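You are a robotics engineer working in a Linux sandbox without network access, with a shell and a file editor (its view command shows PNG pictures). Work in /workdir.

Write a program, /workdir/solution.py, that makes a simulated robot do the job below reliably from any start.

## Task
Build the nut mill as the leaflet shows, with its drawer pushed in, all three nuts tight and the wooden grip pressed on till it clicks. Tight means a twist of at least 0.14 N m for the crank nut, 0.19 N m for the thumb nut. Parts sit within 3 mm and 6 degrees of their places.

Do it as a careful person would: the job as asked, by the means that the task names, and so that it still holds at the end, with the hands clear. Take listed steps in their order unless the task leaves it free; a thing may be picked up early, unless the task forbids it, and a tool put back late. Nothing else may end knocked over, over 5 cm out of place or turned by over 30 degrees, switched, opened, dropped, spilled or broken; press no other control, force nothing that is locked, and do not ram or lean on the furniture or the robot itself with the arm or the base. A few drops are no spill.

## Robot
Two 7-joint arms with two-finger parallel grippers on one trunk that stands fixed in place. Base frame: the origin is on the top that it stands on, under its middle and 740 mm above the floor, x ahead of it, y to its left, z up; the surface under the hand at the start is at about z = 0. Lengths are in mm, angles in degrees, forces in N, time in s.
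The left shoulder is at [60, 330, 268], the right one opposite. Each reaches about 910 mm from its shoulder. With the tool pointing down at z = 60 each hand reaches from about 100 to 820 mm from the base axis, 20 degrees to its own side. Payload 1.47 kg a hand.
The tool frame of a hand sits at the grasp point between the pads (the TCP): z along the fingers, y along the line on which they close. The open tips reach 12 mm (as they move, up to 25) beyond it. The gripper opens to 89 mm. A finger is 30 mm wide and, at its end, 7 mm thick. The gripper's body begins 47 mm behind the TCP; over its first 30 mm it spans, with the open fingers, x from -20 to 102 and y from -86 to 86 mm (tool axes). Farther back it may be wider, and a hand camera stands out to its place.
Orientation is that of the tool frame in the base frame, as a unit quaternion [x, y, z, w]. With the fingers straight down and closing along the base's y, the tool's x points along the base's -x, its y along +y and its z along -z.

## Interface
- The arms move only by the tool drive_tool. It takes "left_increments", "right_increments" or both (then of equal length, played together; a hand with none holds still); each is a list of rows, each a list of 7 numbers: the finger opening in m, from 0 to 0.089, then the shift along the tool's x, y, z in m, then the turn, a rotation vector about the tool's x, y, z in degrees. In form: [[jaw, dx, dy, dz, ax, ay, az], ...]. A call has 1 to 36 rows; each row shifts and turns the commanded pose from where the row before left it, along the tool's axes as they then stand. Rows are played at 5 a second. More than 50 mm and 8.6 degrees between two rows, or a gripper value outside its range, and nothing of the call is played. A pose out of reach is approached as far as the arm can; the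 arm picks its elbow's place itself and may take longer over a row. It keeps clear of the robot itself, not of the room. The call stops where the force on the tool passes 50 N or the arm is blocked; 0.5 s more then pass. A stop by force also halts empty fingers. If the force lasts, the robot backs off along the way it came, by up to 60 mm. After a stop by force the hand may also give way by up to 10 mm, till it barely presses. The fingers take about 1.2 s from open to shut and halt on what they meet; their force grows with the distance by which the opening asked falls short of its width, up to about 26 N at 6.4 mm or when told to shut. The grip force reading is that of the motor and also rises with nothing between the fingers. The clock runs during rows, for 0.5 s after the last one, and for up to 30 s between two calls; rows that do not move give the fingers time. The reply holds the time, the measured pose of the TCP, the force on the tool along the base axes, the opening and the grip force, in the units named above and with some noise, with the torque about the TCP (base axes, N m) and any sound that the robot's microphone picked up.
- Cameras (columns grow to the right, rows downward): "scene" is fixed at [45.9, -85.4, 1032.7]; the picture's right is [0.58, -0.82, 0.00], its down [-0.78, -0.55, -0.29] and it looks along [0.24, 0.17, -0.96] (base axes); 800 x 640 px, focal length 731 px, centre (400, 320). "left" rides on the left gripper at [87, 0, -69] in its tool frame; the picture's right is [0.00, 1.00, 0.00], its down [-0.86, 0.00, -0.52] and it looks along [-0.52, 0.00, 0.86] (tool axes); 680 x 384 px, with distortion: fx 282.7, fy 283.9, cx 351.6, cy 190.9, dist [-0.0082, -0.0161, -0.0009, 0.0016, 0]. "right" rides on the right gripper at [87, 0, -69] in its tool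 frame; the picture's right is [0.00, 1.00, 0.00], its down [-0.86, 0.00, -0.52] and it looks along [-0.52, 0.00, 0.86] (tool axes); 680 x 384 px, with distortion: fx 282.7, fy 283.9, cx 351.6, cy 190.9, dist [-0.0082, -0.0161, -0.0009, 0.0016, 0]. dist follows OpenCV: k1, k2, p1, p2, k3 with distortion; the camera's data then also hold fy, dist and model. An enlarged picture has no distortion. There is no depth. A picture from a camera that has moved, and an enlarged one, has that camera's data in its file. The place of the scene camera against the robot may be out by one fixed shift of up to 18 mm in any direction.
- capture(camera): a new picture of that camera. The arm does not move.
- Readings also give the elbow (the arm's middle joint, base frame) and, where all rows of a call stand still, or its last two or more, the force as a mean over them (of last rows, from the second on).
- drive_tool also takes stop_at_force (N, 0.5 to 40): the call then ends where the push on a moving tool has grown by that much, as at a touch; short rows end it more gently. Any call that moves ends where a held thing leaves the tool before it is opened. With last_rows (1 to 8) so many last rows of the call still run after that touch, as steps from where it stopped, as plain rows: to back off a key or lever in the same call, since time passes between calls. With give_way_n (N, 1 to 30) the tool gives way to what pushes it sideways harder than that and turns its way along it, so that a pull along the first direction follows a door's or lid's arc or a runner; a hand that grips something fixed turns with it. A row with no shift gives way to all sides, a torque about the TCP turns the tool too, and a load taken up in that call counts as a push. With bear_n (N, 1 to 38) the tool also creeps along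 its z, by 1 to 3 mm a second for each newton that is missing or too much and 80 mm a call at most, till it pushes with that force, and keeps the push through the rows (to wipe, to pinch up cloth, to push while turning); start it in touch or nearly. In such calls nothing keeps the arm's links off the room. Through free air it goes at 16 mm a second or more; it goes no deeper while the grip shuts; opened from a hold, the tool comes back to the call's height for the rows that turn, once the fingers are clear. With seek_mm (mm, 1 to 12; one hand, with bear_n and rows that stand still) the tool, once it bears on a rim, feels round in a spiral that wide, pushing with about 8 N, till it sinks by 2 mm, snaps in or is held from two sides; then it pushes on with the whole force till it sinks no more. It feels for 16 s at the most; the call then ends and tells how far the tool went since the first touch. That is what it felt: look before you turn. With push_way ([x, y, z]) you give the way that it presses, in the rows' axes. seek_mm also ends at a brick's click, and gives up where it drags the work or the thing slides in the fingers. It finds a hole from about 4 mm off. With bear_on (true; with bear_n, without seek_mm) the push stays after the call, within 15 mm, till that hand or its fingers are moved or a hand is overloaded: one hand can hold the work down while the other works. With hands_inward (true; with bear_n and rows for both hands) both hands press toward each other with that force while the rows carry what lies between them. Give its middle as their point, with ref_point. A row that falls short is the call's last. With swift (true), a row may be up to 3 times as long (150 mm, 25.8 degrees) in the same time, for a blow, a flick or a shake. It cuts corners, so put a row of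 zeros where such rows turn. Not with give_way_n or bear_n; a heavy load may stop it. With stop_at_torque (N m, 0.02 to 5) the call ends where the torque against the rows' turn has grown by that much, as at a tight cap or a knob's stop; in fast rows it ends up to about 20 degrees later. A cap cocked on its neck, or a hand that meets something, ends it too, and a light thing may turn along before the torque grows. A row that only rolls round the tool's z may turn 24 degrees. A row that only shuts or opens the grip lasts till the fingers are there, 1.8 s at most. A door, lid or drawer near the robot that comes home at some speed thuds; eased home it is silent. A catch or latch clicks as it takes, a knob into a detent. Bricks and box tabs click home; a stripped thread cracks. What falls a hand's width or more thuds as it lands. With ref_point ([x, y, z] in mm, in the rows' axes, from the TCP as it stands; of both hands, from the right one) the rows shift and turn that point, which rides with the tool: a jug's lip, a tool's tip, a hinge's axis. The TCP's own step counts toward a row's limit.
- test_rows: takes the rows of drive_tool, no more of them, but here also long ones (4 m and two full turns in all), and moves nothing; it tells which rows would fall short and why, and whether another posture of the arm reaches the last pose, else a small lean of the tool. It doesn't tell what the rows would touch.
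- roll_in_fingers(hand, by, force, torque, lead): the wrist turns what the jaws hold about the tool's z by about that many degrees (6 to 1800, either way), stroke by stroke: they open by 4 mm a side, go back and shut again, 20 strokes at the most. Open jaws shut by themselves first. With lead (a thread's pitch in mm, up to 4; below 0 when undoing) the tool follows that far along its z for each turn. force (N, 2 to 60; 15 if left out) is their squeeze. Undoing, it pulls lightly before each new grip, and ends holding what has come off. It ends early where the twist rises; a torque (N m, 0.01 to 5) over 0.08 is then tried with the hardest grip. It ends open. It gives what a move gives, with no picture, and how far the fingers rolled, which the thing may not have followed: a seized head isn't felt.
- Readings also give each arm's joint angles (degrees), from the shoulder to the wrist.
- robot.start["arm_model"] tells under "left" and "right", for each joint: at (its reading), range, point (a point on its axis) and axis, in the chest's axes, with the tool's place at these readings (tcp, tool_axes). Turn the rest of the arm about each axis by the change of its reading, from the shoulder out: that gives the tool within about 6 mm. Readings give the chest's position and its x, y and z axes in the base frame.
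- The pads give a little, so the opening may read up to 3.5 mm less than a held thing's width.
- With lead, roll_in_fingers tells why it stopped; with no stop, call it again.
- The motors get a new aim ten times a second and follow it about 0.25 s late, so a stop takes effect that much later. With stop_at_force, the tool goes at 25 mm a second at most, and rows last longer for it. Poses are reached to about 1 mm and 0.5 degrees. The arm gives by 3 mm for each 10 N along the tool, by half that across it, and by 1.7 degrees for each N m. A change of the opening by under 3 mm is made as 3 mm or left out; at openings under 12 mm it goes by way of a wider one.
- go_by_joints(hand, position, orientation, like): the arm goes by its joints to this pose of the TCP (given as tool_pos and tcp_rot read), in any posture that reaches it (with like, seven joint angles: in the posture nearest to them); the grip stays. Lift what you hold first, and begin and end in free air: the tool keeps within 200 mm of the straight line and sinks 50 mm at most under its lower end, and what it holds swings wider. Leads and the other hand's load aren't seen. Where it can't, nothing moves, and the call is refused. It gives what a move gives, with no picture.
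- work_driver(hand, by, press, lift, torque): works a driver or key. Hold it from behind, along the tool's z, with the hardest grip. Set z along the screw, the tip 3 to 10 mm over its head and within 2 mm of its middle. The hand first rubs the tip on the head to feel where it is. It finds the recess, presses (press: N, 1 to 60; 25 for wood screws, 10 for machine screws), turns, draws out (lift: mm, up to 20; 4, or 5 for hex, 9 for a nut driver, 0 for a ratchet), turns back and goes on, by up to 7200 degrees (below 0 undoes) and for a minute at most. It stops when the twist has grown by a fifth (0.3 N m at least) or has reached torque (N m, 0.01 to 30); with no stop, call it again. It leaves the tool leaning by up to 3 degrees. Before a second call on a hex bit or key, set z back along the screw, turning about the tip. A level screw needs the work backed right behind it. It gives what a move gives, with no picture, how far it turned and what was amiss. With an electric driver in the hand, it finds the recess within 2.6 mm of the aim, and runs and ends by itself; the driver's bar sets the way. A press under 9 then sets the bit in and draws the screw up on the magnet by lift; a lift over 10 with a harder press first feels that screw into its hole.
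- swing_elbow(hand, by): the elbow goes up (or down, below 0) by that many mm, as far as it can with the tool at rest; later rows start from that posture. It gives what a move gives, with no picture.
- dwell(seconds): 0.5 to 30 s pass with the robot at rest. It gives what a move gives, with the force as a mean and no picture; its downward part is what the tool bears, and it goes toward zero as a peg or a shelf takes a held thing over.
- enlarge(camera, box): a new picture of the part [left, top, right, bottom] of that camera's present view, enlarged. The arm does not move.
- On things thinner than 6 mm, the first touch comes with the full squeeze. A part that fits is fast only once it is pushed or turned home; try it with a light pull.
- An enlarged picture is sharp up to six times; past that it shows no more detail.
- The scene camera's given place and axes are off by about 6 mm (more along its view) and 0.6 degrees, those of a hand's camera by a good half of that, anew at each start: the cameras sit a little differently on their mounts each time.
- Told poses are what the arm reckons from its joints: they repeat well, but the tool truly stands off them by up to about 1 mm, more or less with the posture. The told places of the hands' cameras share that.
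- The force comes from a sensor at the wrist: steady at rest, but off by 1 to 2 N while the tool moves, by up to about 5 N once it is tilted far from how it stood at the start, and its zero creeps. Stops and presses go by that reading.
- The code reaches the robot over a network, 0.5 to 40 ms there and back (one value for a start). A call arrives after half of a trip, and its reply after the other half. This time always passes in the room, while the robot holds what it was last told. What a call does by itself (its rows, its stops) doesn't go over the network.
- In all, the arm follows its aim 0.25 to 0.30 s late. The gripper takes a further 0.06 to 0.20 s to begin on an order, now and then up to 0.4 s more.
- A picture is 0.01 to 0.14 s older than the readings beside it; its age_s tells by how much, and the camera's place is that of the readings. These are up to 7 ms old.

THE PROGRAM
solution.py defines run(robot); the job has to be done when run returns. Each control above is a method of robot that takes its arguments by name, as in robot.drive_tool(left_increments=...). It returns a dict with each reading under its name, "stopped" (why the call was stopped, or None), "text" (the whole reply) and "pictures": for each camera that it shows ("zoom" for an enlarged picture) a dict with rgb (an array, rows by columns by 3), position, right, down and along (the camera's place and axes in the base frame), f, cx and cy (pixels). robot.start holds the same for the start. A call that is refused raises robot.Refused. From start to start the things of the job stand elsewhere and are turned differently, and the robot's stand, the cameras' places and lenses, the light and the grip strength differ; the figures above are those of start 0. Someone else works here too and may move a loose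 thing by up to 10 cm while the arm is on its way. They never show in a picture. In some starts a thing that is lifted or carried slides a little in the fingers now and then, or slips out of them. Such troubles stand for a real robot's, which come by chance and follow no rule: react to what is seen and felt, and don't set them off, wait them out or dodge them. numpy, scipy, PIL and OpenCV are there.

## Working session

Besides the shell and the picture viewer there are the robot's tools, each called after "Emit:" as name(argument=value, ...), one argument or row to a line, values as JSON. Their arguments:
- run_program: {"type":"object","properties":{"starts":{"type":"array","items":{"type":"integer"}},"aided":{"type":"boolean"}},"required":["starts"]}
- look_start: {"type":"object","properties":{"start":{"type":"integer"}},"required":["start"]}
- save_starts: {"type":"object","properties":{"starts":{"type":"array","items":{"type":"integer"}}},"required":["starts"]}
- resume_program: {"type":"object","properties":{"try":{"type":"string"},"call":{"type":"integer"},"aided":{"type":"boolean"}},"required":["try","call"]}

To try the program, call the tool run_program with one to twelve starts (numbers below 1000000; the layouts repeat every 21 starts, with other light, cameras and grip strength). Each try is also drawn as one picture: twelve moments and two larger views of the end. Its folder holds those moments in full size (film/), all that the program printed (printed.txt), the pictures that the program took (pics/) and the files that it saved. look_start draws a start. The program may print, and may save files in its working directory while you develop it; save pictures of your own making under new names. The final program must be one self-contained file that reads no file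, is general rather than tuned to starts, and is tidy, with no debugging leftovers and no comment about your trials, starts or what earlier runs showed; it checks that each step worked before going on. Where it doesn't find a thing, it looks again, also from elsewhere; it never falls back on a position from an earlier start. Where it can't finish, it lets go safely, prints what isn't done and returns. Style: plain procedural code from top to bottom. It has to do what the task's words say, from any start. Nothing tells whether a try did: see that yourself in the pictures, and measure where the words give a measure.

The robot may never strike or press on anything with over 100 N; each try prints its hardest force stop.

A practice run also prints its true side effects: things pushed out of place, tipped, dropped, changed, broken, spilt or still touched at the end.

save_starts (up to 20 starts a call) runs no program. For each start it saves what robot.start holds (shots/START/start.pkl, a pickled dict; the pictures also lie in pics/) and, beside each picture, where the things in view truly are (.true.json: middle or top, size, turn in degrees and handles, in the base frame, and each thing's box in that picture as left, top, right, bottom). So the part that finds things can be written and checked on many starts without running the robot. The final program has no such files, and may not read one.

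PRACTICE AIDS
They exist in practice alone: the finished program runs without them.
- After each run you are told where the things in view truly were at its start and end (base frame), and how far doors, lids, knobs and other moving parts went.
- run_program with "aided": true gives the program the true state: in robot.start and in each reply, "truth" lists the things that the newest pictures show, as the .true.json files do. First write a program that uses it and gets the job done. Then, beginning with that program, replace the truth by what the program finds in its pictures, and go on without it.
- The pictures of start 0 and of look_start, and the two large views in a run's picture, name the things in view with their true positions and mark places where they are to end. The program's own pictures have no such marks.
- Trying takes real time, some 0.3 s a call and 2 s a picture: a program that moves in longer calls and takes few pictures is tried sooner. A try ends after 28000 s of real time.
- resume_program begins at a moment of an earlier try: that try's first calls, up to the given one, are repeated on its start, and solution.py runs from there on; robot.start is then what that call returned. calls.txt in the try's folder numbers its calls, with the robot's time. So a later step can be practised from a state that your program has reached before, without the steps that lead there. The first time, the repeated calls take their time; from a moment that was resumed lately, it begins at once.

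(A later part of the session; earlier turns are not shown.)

```bash
cd /workdir && cat src/45_routes.py
```

```text
# ---------------------------------------------------------------------------------------------
# The arms' postures
# ---------------------------------------------------------------------------------------------

# From shoulder to elbow, wrist and grasp point, each in the axes of its own link.
UPPER_ARM, FOREARM, HAND = np.array([(52.5, 0, 293), (-77.5, 0, 342.5), (-76, 0, 246.8)])
# Balls (x, y, z, radius) that fill the left elbow and forearm, in the forearm's axes.
BALLS = np.array([(0, 0, 0, 58), (0, 50, 0, 52), (0, 95, 0, 48), (-55, 70, 60, 52), (-77, 20, 130, 52), (-77, 10, 165, 52),
                  (-77, 0, 200, 52), (-77, 0, 235, 58), (-77, 0, 270, 68), (-77, 0, 306, 68), (-77, 0, 342, 68)], float)
ACROSS = np.array([0, 1.0, 0])


def side_of(hand):
    return 1 if hand == 'left' else -1


def other_hand(hand):
    return HANDS[hand == 'left']


def spins(axis, angles):
    return Rotation.from_rotvec(np.outer(angles, axis), degrees=True).as_matrix()


def units(vectors):
    return vectors / np.linalg.norm(vectors, axis=-1, keepdims=True)


def angle_of(sine, cosine):
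    return np.degrees(np.arctan2(sine, cosine))


def joints_of(work, hand):
    return np.array(work['readings'][hand + '_joint angles'])


def arm_at(work, hand, postures):
    """The tool's poses and the arm's balls for rows of joint angles."""
    turns = list(map(spins, [-side_of(hand) * UP, ACROSS] * 4, np.transpose(postures)))
    upper = turns[0] @ turns[1] @ turns[2]
    fore = upper @ turns[3]
    wrist = fore @ turns[4] @ turns[5]
    elbows, tools = work['shoulder'][hand] + upper @ UPPER_ARM, np.tile(np.eye(4), (len(upper), 1, 1))
    tools[:, :3, :3], tools[:, :3, 3] = wrist @ turns[6] * (-1, -1, 1), elbows + fore @ FOREARM + wrist @ HAND
    balls = np.tile(BALLS * (1, side_of(hand), 1, 1), (len(upper), 1, 1))
    balls[..., :3] = elbows[:, None] + balls[..., :3] @ fore.transpose(0, 2, 1)
    return tools, balls


def postures_for(work, hand, pose):
    """Rows of joint angles that take the tool to the pose, and how far each tips the elbow aside."""
    upper_length, fore_length = np.linalg.norm([UPPER_ARM, FOREARM], axis=1)
    out, axes = pose[:3, 3] - work['shoulder'][hand], pose[:3, :3] * (-1, -1, 1)
    roll = wrap(angle_of(*(np.cross(UP, out) @ axes)[:2]) + np.arange(0, 360, 5))
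    wrist = axes @ spins(UP, -roll)
    way = out - wrist @ HAND
    span = np.linalg.norm(way, axis=1)
    able = (span > 100) & (span < upper_length + fore_length - 12)
    span, way = span.clip(100, upper_length + fore_length - 12), units(way)
    at_wrist = np.arccos((span ** 2 + fore_length ** 2 - upper_length ** 2) / (2 * span * fore_length))
    at_shoulder = np.arccos((span ** 2 + upper_length ** 2 - fore_length ** 2) / (2 * span * upper_length))
    dip = at_wrist - np.arctan(FOREARM[0] / FOREARM[2])
    bend = np.degrees(dip + at_shoulder + np.arctan(UPPER_ARM[0] / UPPER_ARM[2]))
    # The elbow has to stand so that the forearm is square to the wrist's hinge.
    top = units(UP - way[:, 2:] * way)
    aside = np.cross(top, way)
    along, above, beside = ((wrist[:, :, 1] * axis).sum(1) for axis in (way, top, aside))
    cosine = along / np.tan(dip) / np.hypot(above, beside)
    swivel = np.arctan2(beside, above) - np.sign(beside) * np.arccos(cosine.clip(-1, 1))
    raised = np.cos(swivel)[:, None] * top + np.sin(swivel)[:, None] * aside
    hinge, forward = np.cross(raised, way), np.cos(dip)[:, None] * way - np.sin(dip)[:, None] * raised
    fore = np.stack([np.cross(hinge, forward), hinge, forward], -1)
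    upper, last = fore @ spins(ACROSS, -bend), fore.transpose(0, 2, 1) @ wrist
    ahead = np.where(upper[:, 2, 0] > 0, -1, 1)
    postures = np.c_[angle_of(ahead * upper[:, 1, 2], ahead * upper[:, 0, 2]),
                     ahead * np.degrees(np.arccos(upper[:, 2, 2].clip(-1, 1))),
                     angle_of(ahead * upper[:, 2, 1], -ahead * upper[:, 2, 0]), bend,
                     angle_of(-last[:, 0, 1], last[:, 1, 1]), angle_of(-last[:, 2, 0], last[:, 2, 2]), roll]
    postures[:, ::2] *= -side_of(hand)
    able &= np.abs(cosine) < 1
    return postures[able], np.degrees(swivel[able])


def wall_room(work, low, high):
    """How far boxes with those corners stay from the walls."""
    (_, right), (back, left) = work['table']
    return np.minimum.reduce([back - high[..., 0], left - high[..., 1], low[..., 1] - right])


def arm_room(work, balls):
    """For each posture, how far its balls stay from the walls and the mast; they may come nearer to the table."""
    centres, radii = balls[..., :3], balls[..., 3:]
    mast = np.linalg.norm(centres[..., :2], axis=-1) - radii[..., 0] - 55
    return np.minimum.reduce([wall_room(work, centres - radii, centres + radii), mast, 4 * (centres - radii)[..., 2] - 16]).min(1)


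def good_postures(work, hand, pose, like=None):
    """The joint angles that will do for the pose, each with its strain, the best first."""
    postures, swivel = postures_for(work, hand, pose)
    if not len(postures):
        return []
    low, high = work['ranges'][hand].T
    slack, room = np.minimum(postures - low, high - postures).min(1), arm_room(work, arm_at(work, hand, postures)[1])
    strain = ((swivel / 25) ** 2 + (postures[:, 2] / 70) ** 2 + (postures[:, 4] / 100) ** 2 + (postures[:, 6] / 130) ** 4
              + (1 - slack / 15).clip(0) ** 2 + (1.6 - room / 55).clip(0) ** 2)
    able = (slack > 3) & (room > 8) & (np.abs(swivel) < 60) & (np.abs(postures[:, 4]) < 100)
    order = np.argsort(strain if like is None else strain + (((postures - like) / 20) ** 2).sum(1))
    return [(postures[i], strain[i]) for i in order if able[i]]


def best_posture(work, hand, pose, like=None):
    return next(iter(good_postures(work, hand, pose, like)), (None, np.inf))


def followed(work, hand, joints, poses):
    """The postures that the arm takes, from the given one on, when its tool is led through the poses."""
    postures, starts = [joints], [arm_at(work, hand, [joints])[0][0], *poses]
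    for start, end in zip(starts, poses):
        for step in between(start, end, 25, 12):
            tools = np.vstack([arm_at(work, hand, joints + np.eye(8, 7, -1) / 100)[0], [step]])
            changes = np.c_[tools[1:, :3, 3] - tools[0, :3, 3], spin_of(tools[1:, :3, :3] @ tools[0, :3, :3].T)]
            joints = joints + np.linalg.pinv(changes[:7].T) @ changes[7] / 100
        postures.append(joints)
    return np.array(postures)


def wall_gaps(work, hand, joints, poses):
    """The room that the arm has in the given posture and at each of the poses that it is led through."""
    return arm_room(work, arm_at(work, hand, followed(work, hand, joints, poses))[1])


# ---------------------------------------------------------------------------------------------
# Room to move
# ---------------------------------------------------------------------------------------------

ROOMY = 25
# About how far the hand goes for a degree of each joint.
LEVERS = np.array([8, 6, 4, 5, 4, 4, 1.5])


def around(cloud, place, reach):
    return cloud[(np.abs(cloud[:, 0] - place[0]) < reach) & (np.abs(cloud[:, 1] - place[1]) < reach)]


def room_round(form, pose, cloud):
    """How far the shape is from the cloud, up to ROOMY."""
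    (low, high), (x, y, z, doubt) = extent(form, pose), cloud.T
    reach = doubt + ROOMY
    near = cloud[(z + reach > low[2]) & (x + reach > low[0]) & (x - reach < high[0]) & (y + reach > low[1]) & (y - reach < high[1])]
    points, reach = carry(inverse(pose), near[:, :3]), near[:, 3:] + ROOMY
    inside = ((points + reach > form['low']) & (points - reach < form['high'])).all(1)
    return np.min(distance_to(form, points[inside]) - near[inside, 3], initial=ROOMY)


def hand_room(work, pose, opening, cloud, load=None):
    """How far a hand and its load (a shape and its pose in the tool) stay from cloud, walls and table."""
    form = hand_shape(opening)
    low, high = extent(form, pose)
    room = min(room_round(form, pose, cloud), 6 * low[2], wall_room(work, low, high) - 5)
    return min(room, room_round(load[0], pose @ load[1], cloud)) if load else room


def forearm_room(work, hand, balls, cloud):
    """How far the balls of one posture stay from the cloud, the arm's own base left aside and the elbow's play allowed for."""
    tall = cloud[cloud[:, 2] + cloud[:, 3] > (balls[:, 2] - balls[:, 3]).min() - ROOMY]
    tall = tall[np.linalg.norm(tall[:, :2] - work['shoulder'][hand][:2], axis=1) > 70]
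    gaps = cdist(balls[:, :3], tall[:, :3]) - balls[:, 3:] - tall[:, 3] - 8
    return min(np.min(gaps, initial=ROOMY), arm_room(work, balls[None])[0])


def shoulder_balls(work, hand, joints):
    across = spin(-side_of(hand) * joints[0] * UP) @ ACROSS
    return np.c_[work['shoulder'][hand] + np.outer((-60, 0, 60), across), np.full(3, 62)]


def upper_arm(work, hand):
    """Balls (x, y, z, radius) that fill an arm from its shoulder to its elbow, as it stands."""
    return np.linspace((*work['shoulder'][hand], 110), (*work['readings'][hand + '_elbow'], 68), 4)


def awkwardness(work, hand, pose, opening, cloud, height=0, load=None):
    """How ill a pose suits the hand, coming straight down to it from that height; infinite if it won't do."""
    joints, strain = best_posture(work, hand, pose)
    if np.isinf(strain):
        return np.inf
    room = forearm_room(work, hand, arm_at(work, hand, [joints])[1][0], cloud)
    cloud = np.vstack([around(cloud, pose[:3, 3], 400), shoulder_balls(work, hand, joints), upper_arm(work, other_hand(hand))])
    for z in spread(0, height, 18):
        room = min(room, hand_room(work, shifted(pose, z * UP), opening, cloud, load))
        if room < 1:
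            return np.inf
    return 12 / room + strain


def fits(work, hand, pose, opening, cloud, height=0, load=None):
    return np.isfinite(awkwardness(work, hand, pose, opening, cloud, height, load))


def ranked(options, cost):
    """The options of finite cost, the cheapest first."""
    costs = [cost(option) for option in options]
    return [options[i] for i in np.argsort(costs, kind='stable') if np.isfinite(costs[i])]


def load_of(work, hand):
    name = held_by(work, hand)
    return name and (shape_of(name), work['things'][name]['in hand'])


def arm_cloud(work, hand):
    """Points (x, y, z, radius) that stand for an arm and its hand as they are."""
    balls = arm_at(work, hand, [joints_of(work, hand)])[1][0]
    skin = carry(tool_pose(work, hand), surface(hand_shape(opening_of(work, hand)))[::3])
    return np.vstack([upper_arm(work, hand), balls + (0, 0, 0, 10), np.c_[skin, np.full(len(skin), 3)]])


def plain_routes(work, hand, first, last):
    """Lists of postures that lead from one posture to another: straight, and ever higher up, across and down."""
    start, goal = arm_at(work, hand, [first, last])[0]

    def raised(pose, joints, height):
        return [best_posture(work, hand, shifted(pose, (height - pose[2, 3]) * UP), joints)[0]] if height > pose[2, 3] + 5 else []

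    lower, higher = sorted((start[2, 3], goal[2, 3]))
    if gap_between(start, goal) < 70 or lower > 160:
        yield [first, last]
    for height in (max(higher, 160), max(higher, 160) + 40, 250, 290, 330):
        route = [first, *raised(start, first, height), *raised(goal, last, height), last]
        if all(joints is not None for joints in route):
            yield route


def winding_route(work, hand, first, last, is_open):
    """Feels for a route from both of its ends, straight up at first and then at random, till the two meet."""
    trees, dice = ([[first]], [[last]]), np.random.default_rng(0)
    for turn in range(360):
        near, far = trees[::(-1) ** turn]
        branch = near[-1] if turn < 12 else near[dice.integers(len(near))]
        pose = arm_at(work, hand, branch[-1:])[0][0]
        x, y, z, yaw = (0, 0, 30, 0) if turn < 12 else dice.uniform((-150, -150, -20, -70), (150, 150, 120, 70)) * dice.uniform(0.2, 1)
        pose = pose_at(pose[:3, 3] + (x, y, z), spin((0, 0, yaw)) @ pose[:3, :3])
        joints = best_posture(work, hand, pose, branch[-1])[0] if pose[2, 3] < 380 else None
        if joints is not None and is_open([branch[-1], joints]):
            near.append([*branch, joints])
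            other = min(far, key=lambda route: np.abs(route[-1] - joints) @ LEVERS)
            if is_open([joints, other[-1]]):
                return (near[-1] + other[::-1])[::(-1) ** turn]
    return None


def stops_on(work, hand, leg):
    """Postures along a leg, so close that the robot keeps to it; in one move it won't lower its wrist far under the tool."""
    postures = np.linspace(*leg, 61)
    tools, balls = arm_at(work, hand, postures)
    hang = (tools[:, 2, 3] - balls[:, -1, 2]).clip(-25)
    way = np.cumsum(np.maximum(np.abs(np.diff(postures, axis=0)) @ LEVERS / 650, np.diff(hang) / 35))
    return postures[np.searchsorted(way, np.linspace(0, way[-1], int(way[-1]) + 2)[1:]) + 1]


def find_route(work, hand, goal, onward):
    """Postures that lead through free air from the present one to the goal, and let the tool go onward; or None."""
    load, first = load_of(work, hand), joints_of(work, hand)
    cloud = np.vstack([obstacles(work), arm_cloud(work, other_hand(hand))])
    opening = max(opening_of(work, hand), work['jaw'][hand])
    postures = good_postures(work, hand, goal, best_posture(work, hand, onward[0])[0] if len(onward) else None)
    last = next((joints for joints, _ in postures[:8] if wall_gaps(work, hand, joints, onward).min() > 8), None)

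    def room(pose, balls):
        return min(hand_room(work, pose, opening, cloud, load), forearm_room(work, hand, balls, cloud))

    def free(pose, balls):
        """Away from the route's ends, the hand has to stay high and keep more room."""
        height = min(end[2, 3] - 15 + max(gap_between(pose, end) - 50, 0) for end, _ in ends)
        need = min(min(gap - 1, 6) + gap_between(pose, end) / 10 for end, gap in ends)
        return pose[2, 3] > min(height, 125) and room(pose, balls) >= min(need, 12)

    def is_open(route):
        steps = [np.linspace(a, b, int(np.abs(b - a) @ LEVERS / 22) + 2)[1:] for a, b in zip(route, route[1:])]
        poses, balls = arm_at(work, hand, np.vstack(steps))
        return all(map(free, poses[3::6], balls[3::6])) and all(map(free, poses, balls))

    if last is None:
        return None
    ends = [(pose, room(pose, balls)) for pose, balls in zip(*arm_at(work, hand, [first, last]))]
    if ends[1][1] < -3:
        return None
    return next(filter(is_open, plain_routes(work, hand, first, last)), None) or winding_route(work, hand, first, last, is_open)


def take_posture(work, hand, joints):
    """Moves the arm's joints to those angles; tells whether the robot did just that."""
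    (pose,), balls = arm_at(work, hand, [joints])
    DBG = joints_of(work, hand)
    try:
        reply = call(work, 'go_by_joints', hand=hand, position=pose[:3, 3].tolist(), like=joints.tolist(),
                     orientation=Rotation.from_matrix(pose[:3, :3]).as_quat().tolist())
    except work['robot'].Refused as refusal:
        log('   refused', hand, P(pose), DBG, joints, str(refusal)[:40])
        return False
    if reply['stopped']:
        raise RuntimeError(f'the {hand} hand was {reply["stopped"]}')
    astray = np.abs(arm_at(work, hand, [joints_of(work, hand)])[1] - balls).max()
    if astray > 12: log('   astray %.0f' % astray, hand, P(pose), DBG, joints, joints_of(work, hand))
    return astray < 60


def take_route(work, hand, route):
    """Moves the arm through the postures; tells whether the robot would go all the way."""
    return all(take_posture(work, hand, joints) for leg in zip(route, route[1:]) for joints in stops_on(work, hand, leg))


def edge_away(work, hand):
    """Moves the tool a little up and, if there is room, away from the robot's own body."""
    pose, cloud = tool_pose(work, hand), obstacles(work)
    ways = pose[:2, 3] - np.array([*work['shoulder'].values(), UP])[:, :2]
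    lift = 30 * (pose[2, 3] < 220)
    goal = shifted(pose, (*30 * units((ways / np.linalg.norm(ways, axis=1, keepdims=True) ** 3).sum(0)), lift))
    roomy = hand_room(work, goal, opening_of(work, hand), cloud, load_of(work, hand)) > 5
    push_to(work, hand, goal if roomy else shifted(pose, 30 * UP), 10)


def travel(work, hand, goal, onward=()):
    """Takes the hand to the goal if there is a way; tells whether it is there and can go on through the onward poses."""
    for last_try in (False, True):
        route = find_route(work, hand, goal, onward)
        if route is None:
            log('   no route', hand, P(goal))
            return False
        if take_route(work, hand, route):
            break
        if last_try or tool_pose(work, hand)[2, 3] > 200 or np.abs(joints_of(work, hand) - route[0]).max() > 1:
            return False
        edge_away(work, hand)
    if not held_by(work, hand) and abs(opening_of(work, hand) - work['jaw'][hand]) > 2:
        set_jaw(work, hand, work['jaw'][hand])
    rows = rows_through(work, hand, onward)
    return not rows or 'every row is in reach' in call(work, 'test_rows', **{hand + '_increments': rows})['text']


def station(hand, x, y, heading, pitch):
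    """A tool pose high over the table for the left hand, or its mirror image for the right one."""
    return pose_at((x, side_of(hand) * y, 300), tool_axes(side_of(hand) * heading, pitch))


def park(work, hand):
    """Takes the hand up and out of the other one's way."""
    for _ in range(4):
        for x, y, heading in ((320, 560, 40), (390, 330, 0), (350, 300, 0)):
            goal = station(hand, x, y, heading, 0)
            miss = inverse(tool_pose(work, hand)) @ goal
            if np.linalg.norm(miss[:3, 3]) < 5 and np.linalg.norm(spin_of(miss[:3, :3])) < 5 or travel(work, hand, goal):
                return
        edge_away(work, hand)
    raise RuntimeError(f'there is no way back for the {hand} hand')
```

```bash
cd /workdir && cat src/80_steps.py
```

```text
# ---------------------------------------------------------------------------------------------
# The steps of the leaflet
# ---------------------------------------------------------------------------------------------

# For each part: where its foot ends in the mill's axes, the height of what it has to pass over,
# and what it is aimed at.
SEATS = {
    'drawer': ((0, -19.5, 10), 85, 'body'),
    'ring': ((0, 0, 63.9), 70, 'body'),
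    'shaft': ((0, 0, 57), 88, 'body'),
    'hopper': ((0, 0, 70), 181, 'ring'),
    'spacer 1': ((-POST_X, 0, 64), 146, 'post'),
    'spacer 2': ((POST_X, 0, 64), 146, 'post'),
    'bar': ((0, 0, 124), 181, 'body'),
    'thumb nut 1': ((-POST_X, 0, 134), 146, 'post'),
    'thumb nut 2': ((POST_X, 0, 134), 146, 'post'),
    'bush': ((0, 0, 134), 181, 'tip'),
    'collar': ((0, 0, 144), 181, 'tip'),
    'crank': ((0, 0, 159.5), 181, 'tip'),
    'crank nut': ((0, 0, 170), 181, 'tip'),
    'grip': ((CRANK_THROW, 0, 169), 192, 'pin'),
}
# The things that those guides belong to.
OWNERS = {'body': 'body', 'ring': 'ring', 'post': 'body', 'tip': 'shaft', 'pin': 'crank'}
# How far above its seat the hand lets a part go: spacers slide the last of the way, beside the
# hopper's rim, and nuts are screwed down.
LET_GO_ABOVE = {'spacer': 13, 'thumb nut': 10, 'crank nut': 7, 'grip': 1}
# The thread's pitch and the twist that a nut is tightened with.
THREADS = {'thumb nut': (1.25, 0.3), 'crank nut': (1.0, 0.23)}
STROKE = 150
NUT_GAPE = 35
CRANK_YAW = -45
REGRIPS = 5
# Shifts and turns that are tried in turn where a part does not go down.
NUDGES = ((0, 0, 0), (0.9, 0, 12), (-0.9, 0, -12), (0, 0.9, 24), (0, -0.9, -24), (0, 0, 36), (0, 0, -36), (0, 0, 45))


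def note_built(work, name, pose):
    work['things'][name] = {'on': 'body', 'seat': inverse(pose_of(work, 'body')) @ pose, 'doubt': 0}


def slide_in(work, hand):
    """Carries the held drawer into the slot, as far as the fingers can go; tells whether it got there."""
    before, inside = (pose_of(work, 'body') @ pose @ hold_on(work, 'drawer') for pose in DRAWER_WAY)
    if push_to(work, hand, before, 4) > 2:
        rise(work, hand, 60)
        if has_slid(work, hand, 'drawer'):
            return False
        raise RuntimeError('something lies before the slot')
    for aside in (0, 1.2, -1.2, 2.4, -2.4):
        shift = pose_of(work, 'body')[:3, 0] * aside
        settle(work, hand, shifted(before, shift))
        if has_slid(work, hand, 'drawer'):
            rise(work, hand, 60)
            return False
        short = push_to(work, hand, shifted(inside, shift), 6)
        show(work, hand, 'drawer short %.1f' % short)
        if short < 8:
            return True
        go_straight(work, hand, shifted(before, shift), 8)
    raise RuntimeError('the drawer does not enter the slot')


def insert_drawer(work):
    hand = work['builder']
    site_mill(work)
    mill, cloud = pose_of(work, 'body'), obstacles(work, ['drawer'])

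    def suits(hold):
        return drawer_hold_suits(work, mill, hold, cloud)

    for _ in range(REGRIPS):
        fetch(work, 'drawer', suits)
        way = [mill @ pose @ hold_on(work, 'drawer') for pose in DRAWER_WAY]
        if not carry_over(work, hand, 'drawer', [shifted(way[0], 75 * UP), *way]):
            raise RuntimeError('there is no way to carry the drawer')
        if not has_slid(work, hand, 'drawer') and slide_in(work, hand):
            return let_go(work, hand, 'drawer', pose_of(work, 'drawer'))
        set_down(work, hand, 'drawer', suits)
    raise RuntimeError('the drawer keeps sliding in the fingers')


def push_drawer(work):
    """Pushes the drawer home by its knob."""
    hand = work['builder']
    for force in (5, 8):
        mill, cloud = pose_of(work, 'body'), obstacles(work)
        work['jaw'][hand] = 0
        starts = [start for y in (-160, -138) for start in ranked(pushing_poses(y), lambda pose: awkwardness(work, hand, mill @ pose, 0, cloud, 50))]
        start = next((pose for pose in starts if travel(work, hand, shifted(mill @ pose, 45 * UP), [mill @ pose])), None)
        if start is None or push_to(work, hand, mill @ start, 4) > 3:
            del work['things']['drawer']
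            raise RuntimeError('the fingers do not get before the drawer')
        home = shifted(start, (0, -86 - start[1, 3], 0))
        push_to(work, hand, mill @ home, force)
        show(work, hand, 'pushed ' + P(inverse(mill) @ tool_pose(work, hand)))
        go_straight(work, hand, mill @ shifted(home, (0, -26, 0)), 8)
        note_built(work, 'drawer', mill @ pose_at(SEATS['drawer'][0]))
        rise(work, hand, 100)
        set_jaw(work, hand, 60)
        expect(work, hand, 'body', 5, 2.5)
        if not measure(work, hand, 'drawer', 8):
            break
        log('   drawer at', P(work['things']['drawer']['seat']))
        if abs(work['things']['drawer']['seat'][1, 3] - SEATS['drawer'][0][1]) < 2:
            return
    del work['things']['drawer']
    raise RuntimeError('the drawer is not seen all the way in')


def in_slot(work):
    """Whether the drawer has entered its slot; one that is seen nowhere is looked for there."""
    if 'drawer' not in work['things']:
        return True
    pose = inverse(pose_of(work, 'body')) @ pose_of(work, 'drawer')
    return abs(pose[0, 3]) < 8 and -112 < pose[1, 3] < 0 and abs(yaw_of(pose)) < 15


def fit_drawer(work):
    if not in_slot(work):
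        insert_drawer(work)
    note_built(work, 'drawer', pose_of(work, 'body') @ DRAWER_WAY[1])
    push_drawer(work)
    work['kept free'] = np.zeros((0, 4))


def base_for(work, name):
    """The axes that the part's seat is told in, as far as they are known now."""
    owner = pose_of(work, OWNERS[SEATS[name][2]])
    return flat_pose(*owner[:2, 3], 0, yaw_of(owner))


def seats_for(work, name):
    """The poses in which the part may sit."""
    yaws = {'bar': (0, 180), 'crank': (0, 90, 180, 270)}.get(name, ANY_WAY)
    return [base_for(work, name) @ flat_pose(*SEATS[name][0], yaw) for yaw in yaws]


def guide_of(work, name):
    """The shape and the pose of what the part is aimed at, and the things that may hide it."""
    place, _, guide = SEATS[name]
    if guide == 'body':
        return form_of(work, 'body'), pose_of(work, 'body'), neighbours(work, 'body')
    others = [(shape_of(other), pose_of(work, other)) for other in (*riders(work, 'body'), name) if other != OWNERS[guide]]
    return SHAPES[guide], pose_of(work, OWNERS[guide]) @ flat_pose(place[0] * (guide == 'post'), 0), others


def peek_poses(work, hand, name, over):
    """Poses near the given one from which the hand's camera sees the guide past the held part, the best first."""
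    form, pose, others = guide_of(work, name)
    fingers, in_hand = shape(finger_blocks(opening_of(work, hand))), work['things'][name]['in hand']
    others, cloud = [thing for thing in others if thing[0] is not shape_of(name)], obstacles(work)

    def cost(tool):
        view = dict(camera_of(work, hand, tool), screens=[(fingers, tool), (shape_of(name), tool @ in_hand)])
        shown = len(visible_edges(form, pose, view, others)[0]) + 1
        strain = awkwardness(work, hand, tool, opening_of(work, hand), cloud, load=load_of(work, hand))
        # The crank sags, so the height of its pin is in doubt.
        slant = angle_between(view['pose'][:3, 3] - middle_of(form, pose), UP) * (name == 'grip')
        return np.linalg.norm(tool[:3, 3] - over[:3, 3]) / 130 - np.log(shown) + strain / 5 + slant / 15

    ahead = np.cross(UP, over[:3, 1])
    return ranked([shifted(over, up * UP + aside * over[:3, 1] - back * ahead)
                   for up in (6, 40, 95) for aside in (0, 30, -30) for back in (0, 60, 120)], cost)


def aim(work, hand, name):
    """Measures where the part has to go."""
    guide = SEATS[name][2]
    if guide == 'body':
        return expect(work, hand, guide, 4, 2.5)
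    form, rough, others = guide_of(work, name)
    reach, swing = 8 if guide == 'pin' else 4, 20 * (name == 'crank')
    views = [look(work, hand, corners(form, rough, reach + 5))]
    pose, match = find_near(form, rough, views, reach, swing, others, LEVEL_PLAY * (1, 1, 1, 1, 1, swing / 10))
    log('   aim', guide, P(pose), 'moved', (pose - rough)[:3, 3], '%.1f' % wrap(yaw_of(pose) - yaw_of(rough)), '%.2f' % match)
    if match < 0.3:
        raise RuntimeError(f'the {OWNERS[guide]} is not where it was')
    note_pose(work, OWNERS[guide], pose @ inverse(rough) @ pose_of(work, OWNERS[guide]))


def carry_over(work, hand, name, way):
    """Brings the held part to the first pose of its way, and measures its guide; tells whether it could."""
    if not any(travel(work, hand, pose, way) for pose in peek_poses(work, hand, name, way[0])[:2]):
        return False
    log('   peek', way[0][:3, :3].T @ (tool_pose(work, hand) - way[0])[:3, 3])
    aim(work, hand, name)
    return travel(work, hand, way[0], way[1:])


def lower_onto(work, hand, name, seat, height):
    """Lowers the held part, feeling for its seat; gives the seat, or None if the part has to be gripped anew."""
    low, cloud, clear = LET_GO_ABOVE.get(kind_of(name), 0), obstacles(work), seat[2, 3] + height
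    for x, y, yaw in NUDGES if name == 'crank' else NUDGES[:5]:
        turn, slid = turned((0, 0, yaw * (name == 'crank'))), has_slid(work, hand, name)
        goal = seat @ pose_at((x, y, low)) @ turn @ hold_on(work, name)
        if slid and ('nut' in name or not fits(work, hand, goal, opening_of(work, hand) + 9, cloud)):
            break
        settle(work, hand, shifted(goal, (height - low) * UP))
        short = push_to(work, hand, shifted(goal, -2 * UP * (kind_of(name) != 'spacer')), 4 if 'nut' in name or name == 'grip' else 7) - 2
        show(work, hand, 'down %s short %.1f' % (name, short))
        if short < 2:
            return seat @ turn
        height = low + short + 3
        rise(work, hand, 3)
    rise(work, hand, clear - pose_of(work, name)[2, 3])
    return None


def stroke_from(pose):
    """The poses through which the tool turns in a stroke at a nut."""
    return [pose @ turned((0, 0, angle)) for angle in (0, STROKE / 2, STROKE)]


def put_on(work, name):
    """Fetches a part and lowers it onto its seat, still holding it; gives the seat."""
    hand, ((_, _, z), top, _) = work['builder'], SEATS[name]
    low, height = LET_GO_ABOVE.get(kind_of(name), 0), top + 10 - z
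    cloud = obstacles(work, [name])

    def at_seat(seat, hold):
        return stroke_from(shifted(seat @ hold, low * UP))[:3 if 'nut' in name else 1]

    def cost(seat, hold):
        later = min(fork_cost(work, 'pin', seat, cloud), 10) if name == 'crank' else 0
        return later + max(awkwardness(work, hand, pose, gape_for(name, hold), cloud, height - low) for pose in at_seat(seat, hold))

    def suits(hold):
        return hold[2, 0] > -0.1 and any(np.isfinite(cost(seat, hold)) for seat in seats_for(work, name))

    for _ in range(REGRIPS):
        fetch(work, name, suits)
        work['tried'].add(name)
        hold, base = hold_on(work, name), base_for(work, name)
        for seat in ranked(seats_for(work, name), partial(cost, hold=hold))[:6]:
            if carry_over(work, hand, name, [shifted(seat @ hold, height * UP), *at_seat(seat, hold)]):
                reached = lower_onto(work, hand, name, base_for(work, name) @ inverse(base) @ seat, height)
                if reached is not None:
                    return reached
                break
        set_down(work, hand, name, suits)
    raise RuntimeError(f'the {name} does not get to its seat')


def seen_seated(work, hand, name, seat):
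    """The part's pose on or above its seat, if the hand's camera shows it there."""
    form, others = shape_of(name), things_near(work, seat[:3, 3], name)
    views = [look(work, hand, corners(form, seat, 12))]
    shifts = [z * UP + aside * tool_pose(work, hand)[:3, 1] for z in np.arange(-3, 14, 0.5) for aside in np.arange(-2, 2.1, 0.5)]
    pose = sweep(form, [seat], views, np.array(shifts), 0.7, others)[0]
    play = np.array([0.3, 0.3, 1, 4, 4, 4] if name == 'crank' else [0.3, 0.3, 1, 0, 0, 0])
    pose, match = fit(form, pose, views, play, others=others)
    log('   seated', name, (pose - seat)[:3, 3], 'tilt %.1f' % tilt_of(pose), '%.2f' % match, '%.2f' % colour_match(kind_of(name), pose, views))
    return pose if match * colour_match(kind_of(name), pose, views) > 0.2 else None


def find_on_mill(work, name, seats):
    """Looks for the part on those seats, from where the builder is and then from other sides."""
    hand = work['builder']
    out = bearing(pose_of(work, 'body')[:3, 3] - work['shoulder'][hand])
    for roll in (None, 0, 100, -100):
        for seat in seats:
            if roll is None or go_to_see(work, hand, corners(shape_of(name), seat), out + roll, (0, 0, 60)):
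                pose = seen_seated(work, hand, name, seat)
                if pose is not None:
                    return pose
    work['things'].pop(name, None)
    raise RuntimeError(f'the {name} is not to be seen')


def lost_on_the_way(work, name):
    """Whether the part has been in the builder's hand and is now seen nowhere on the table."""
    return name in work['tried'] and name not in work['things']


def fit_part(work, name):
    hand = work['builder']
    if name == 'grip':
        work['heard'] = ''
        find_crank(work)
        note_pose(work, 'crank', flat_pose(*pose_of(work, 'crank')[:2, 3], 158, yaw_of(pose_of(work, 'crank'))))
    seats = seats_for(work, name)[:4 if name == 'crank' else 1]
    if not lost_on_the_way(work, name):
        seats = [put_on(work, name)]
        let_go(work, hand, name, seats[0])
    pose = find_on_mill(work, name, seats)
    if pose[2, 3] > seats[0][2, 3] + (9 if name == 'grip' else 2.5):
        note_pose(work, name, pose)
        raise RuntimeError(f'the {name} stands too high')
    note_built(work, name, pose if name == 'crank' else seats[0])


def fork(work, part, opening):
    """Sets the fingers on both sides of the crank's pin or grip and shuts them to that opening, if it can."""
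    hand, cloud = forking_hand(work, part), obstacles(work, ['crank', 'grip'])
    work['jaw'][hand] = FORKS[part][-1]
    for _, pose in forks(work, part, pose_of(work, 'crank'), cloud):
        if travel(work, hand, pose @ pose_at((0, 0, -50)), [pose]):
            settle(work, hand, pose @ pose_at((0, 0, -40)), 0.5)
            short = push_to(work, hand, pose, 4)
            show(work, hand, 'fork short %.1f' % short)
            if short < 6:
                set_jaw(work, hand, opening)
                return True
            go_straight(work, hand, pose @ pose_at((0, 0, -50)))
    return False


def unfork(work, part):
    hand = forking_hand(work, part)
    set_jaw(work, hand, FORKS[part][-1])
    go_straight(work, hand, tool_pose(work, hand) @ pose_at((0, 0, -50)))
    park(work, hand)


def screw_down(work, name):
    """Turns the nut under the builder's fingers till it is tight."""
    hand, (pitch, torque) = work['builder'], THREADS[kind_of(name)]
    start, lowest = tool_pose(work, hand), (pose_of(work, name) @ upright_holds(name, 0)[0])[2, 3]
    for _ in range(32):
        stopped = call(work, 'roll_in_fingers', hand=hand, by=STROKE, lead=pitch, torque=torque)['stopped']
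        work['jaw'][hand] = opening_of(work, hand)
        show(work, hand, 'rolled %s' % joints_of(work, hand))
        if np.linalg.norm((tool_pose(work, hand) - start)[:2, 3]) > 7:
            work['things'][name] = {'pose': flat_pose(*tool_pose(work, hand)[:2, 3], SEATS[name][0][2]), 'doubt': 2}
            raise RuntimeError(f'the {name} has come off its thread')
        if stopped:
            break
        start[2, 3] = max(tool_pose(work, hand)[2, 3], lowest)
        settle(work, hand, start, 0.6)
    pose = seen_seated(work, hand, name, pose_of(work, name))
    if pose is None:
        del work['things'][name]
        raise RuntimeError(f'the {name} is not seen on its thread')
    if 'rose to the torque' not in (stopped or '') or pose[2, 3] > SEATS[name][0][2] + 2:
        raise RuntimeError(f'the {name} does not get down and tight')


def find_crank(work):
    """Looks which way the crank points."""
    hand, form, others = work['builder'], SHAPES['crank'], neighbours(work, 'crank')
    hub = pose_of(work, 'crank')[:3, 3]
    out, circle = bearing(hub - work['shoulder'][hand]), hub + rim(95, 20)[:, :3]
    for roll in (0, 100, -100):
        if go_to_see(work, hand, circle, out + roll, (-50, 0, 80)):
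            views = [look(work, hand, circle)]
            poses = [flat_pose(*hub, yaw) @ turned((0, sag, 0)) for yaw in range(0, 360, 3) for sag in (0, 6)]
            pose = sweep(form, poses, views, level_grid(3, 1.5), 1.5, others)[0]
            pose, match = fit(form, pose, views, np.array([0.5, 0.5, 0.5, 1, 1, 2]), others=others)
            log('   crank', P(pose), '%.2f' % match)
            if match * colour_match('crank', pose, views) > 0.2:
                turn = flat_pose(*hub, yaw_of(pose)) @ inverse(flat_pose(*hub, yaw_of(pose_of(work, 'crank'))))
                for name in ('shaft', 'grip') if built(work, 'grip') else ('shaft',):
                    note_pose(work, name, turn @ pose_of(work, name))
                return note_pose(work, 'crank', pose)
    raise RuntimeError('the crank is not to be seen')


def turn_crank(work, turn):
    """Turns the crank by its grip, or by its pin as long as that is bare."""
    hand, crank = work['builder'], pose_of(work, 'crank')
    tips, width = (188, 26) if built(work, 'grip') else (174, 8)
    spots = [carry(flat_pose(*crank[:2, 3], 0, yaw_of(crank) + angle), (CRANK_THROW, 0, tips))
             for angle in np.linspace(0, turn, int(abs(turn) / 4) + 2)]
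    cloud, opening = obstacles(work, ['grip', 'crank']), width + 12
    arcs = [[holding_pose(spot, width, heading, 0) for spot in spots] for heading in ANY_WAY]
    work['jaw'][hand] = opening
    for arc in ranked(arcs, lambda arc: max(awkwardness(work, hand, pose, opening, cloud) for pose in arc[::4] + arc[-1:]))[:4]:
        if travel(work, hand, shifted(arc[0], 45 * UP), arc[::4] + arc[-1:]):
            if push_to(work, hand, arc[0], 4) > 3:
                raise RuntimeError('something is in the way of the fingers at the crank')
            set_jaw(work, hand, 0)
            drive(work, hand, [shifted(pose, 2 * UP) for pose in arc[1:] + arc[-1:]], stop_at_force=12)
            show(work, hand, 'turned %.0f' % turn)
            set_jaw(work, hand, opening)
            rise(work, hand, 50)
            return find_crank(work)
    raise RuntimeError('there is no way to turn the crank')


def ready_crank(work, part):
    """Turns the crank to where a hand can get at its pin or grip, unless it stands well and has not been tried there."""
    find_crank(work)
    cloud, crank = obstacles(work, ['crank', 'grip', *loose_parts(work)]), pose_of(work, 'crank')

    def cost(turn):
        bother = abs(turn) / 200 if turn else 3 if (part, 'forked') in work['tried'] else -2.5
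        return fork_cost(work, part, flat_pose(*crank[:2, 3], 0, yaw_of(crank) + turn), cloud) + bother

    turn = min(sorted(range(-180, 180, 20), key=abs), key=cost)
    work['tried'].add((part, 'forked'))
    if turn:
        turn_crank(work, turn)


def return_to_nut(work, name):
    """Sets the open fingers round a nut that stands on its thread."""
    hand = work['builder']
    strokes, cloud = [stroke_from(pose_of(work, name) @ hold) for hold in upright_holds(name, 0)], obstacles(work, [name])
    work['jaw'][hand] = NUT_GAPE
    strokes = ranked(strokes, lambda stroke: max(awkwardness(work, hand, pose, NUT_GAPE, cloud, 45) for pose in stroke))
    if not any(travel(work, hand, shifted(stroke[0], 45 * UP), stroke) for stroke in strokes[:4]):
        raise RuntimeError(f'there is no way to the {name}')
    push_to(work, hand, shifted(tool_pose(work, hand), -41 * UP), 4)


def fit_nut(work, name):
    hand = work['builder']
    if lost_on_the_way(work, name):
        seats = seats_for(work, name)[:1]
        find_on_mill(work, name, seats)
        note_built(work, name, seats[0])
    if name == 'crank nut':
        ready_crank(work, 'pin')
    if built(work, name):
        return_to_nut(work, name)
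    else:
        note_built(work, name, put_on(work, name))
    try:
        if name == 'crank nut' and not fork(work, 'pin', 13):
            raise RuntimeError('the crank cannot be held')
        screw_down(work, name)
    finally:
        set_jaw(work, hand, NUT_GAPE)
        rise(work, hand, 45)
        if name == 'crank nut' and opening_of(work, other_hand(hand)) < 20:
            unfork(work, 'pin')


def press_from_above(work, force):
    """Presses on the grip's head with the shut fingers; the arm and the crank give a good way under that."""
    hand, cloud = work['builder'], obstacles(work, ['grip'])
    poses = [holding_pose((*pose_of(work, 'grip')[:2, 3], 194), 0, heading, 0) for heading in ANY_WAY]
    work['jaw'][hand] = 0
    for pose in ranked(poses, lambda pose: awkwardness(work, hand, pose, 0, cloud, 40))[:4]:
        if travel(work, hand, shifted(pose, 34 * UP), [pose]):
            short = push_to(work, hand, shifted(pose, -force * UP), force)
            show(work, hand, 'pressed %.1f' % short)
            return rise(work, hand, 40)


def press_grip(work):
    """Squeezes the grip onto its pin, with a finger under the crank; if that brings no click, presses it from above."""
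    ready_crank(work, 'grip')
    if fork(work, 'grip', 0):
        call(work, 'dwell', seconds=1.5)
        show(work, work['builder'], 'pinched')
        unfork(work, 'grip')
    for force in (18, 32):
        if 'snap' not in work['heard']:
            press_from_above(work, force)
    if 'snap' not in work['heard']:
        point_crank(work)
        raise RuntimeError('the grip does not click')


def point_crank(work):
    """Turns the crank to where the leaflet shows it."""
    find_crank(work)
    for _ in range(4):
        turn = wrap(yaw_of(pose_of(work, 'body')) + CRANK_YAW - yaw_of(pose_of(work, 'crank')))
        if abs(turn) < 2:
            return
        turn_crank(work, turn)
    raise RuntimeError('the crank does not stay where it is turned to')


STEPS = [('fitting the drawer', fit_drawer)]
STEPS += [(f'fitting the {name}', partial(fit_nut if 'nut' in name else fit_part, name=name)) for name in PARTS[1:]]
STEPS += [('pressing the grip on', press_grip), ('turning the crank to its place', point_crank)]


def make_safe(work):
    """Lifts the hands clear, and leaves what they hold on the table."""
    for hand in HANDS:
        if tool_pose(work, hand)[2, 3] < 250:
            push_to(work, hand, shifted(tool_pose(work, hand), 70 * UP), 15)
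    for hand in HANDS:
        name = held_by(work, hand)
        if name:
            has_slid(work, hand, name)
            set_down(work, hand, name)


def attempt(work, step, *arguments):
    """Does a step and tells whether it worked."""
    try:
        step(work, *arguments)
        return True
    except Exception as mishap:
        print(f'At {work["readings"]["time"]:.0f} s: {mishap}.')
        work['mishaps'].append(str(mishap))
        log('MISHAP', mishap if isinstance(mishap, RuntimeError) else traceback.format_exc())
        checkpoint(work, 'mishap%d' % work['calls'])
        return False


def hopeless(work):
    """Whether the present step has gone wrong too often, or the same way again and again."""
    return len(work['mishaps']) > 15 or any(work['mishaps'].count(mishap) > 4 for mishap in work['mishaps'])


def run(robot):
    work, done = begin(robot), 0
    while done < len(STEPS) and not hopeless(work):
        if attempt(work, survey):
            while done < len(STEPS) and attempt(work, STEPS[done][1]):
                done, work['mishaps'] = done + 1, []
                checkpoint(work, 'step%d' % done)
        attempt(work, make_safe)
    for hand in HANDS:
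        attempt(work, park, hand)
    print('Not done: ' + ', '.join(what for what, _ in STEPS[done:]) if done < len(STEPS) else 'The nut mill is built.')
```

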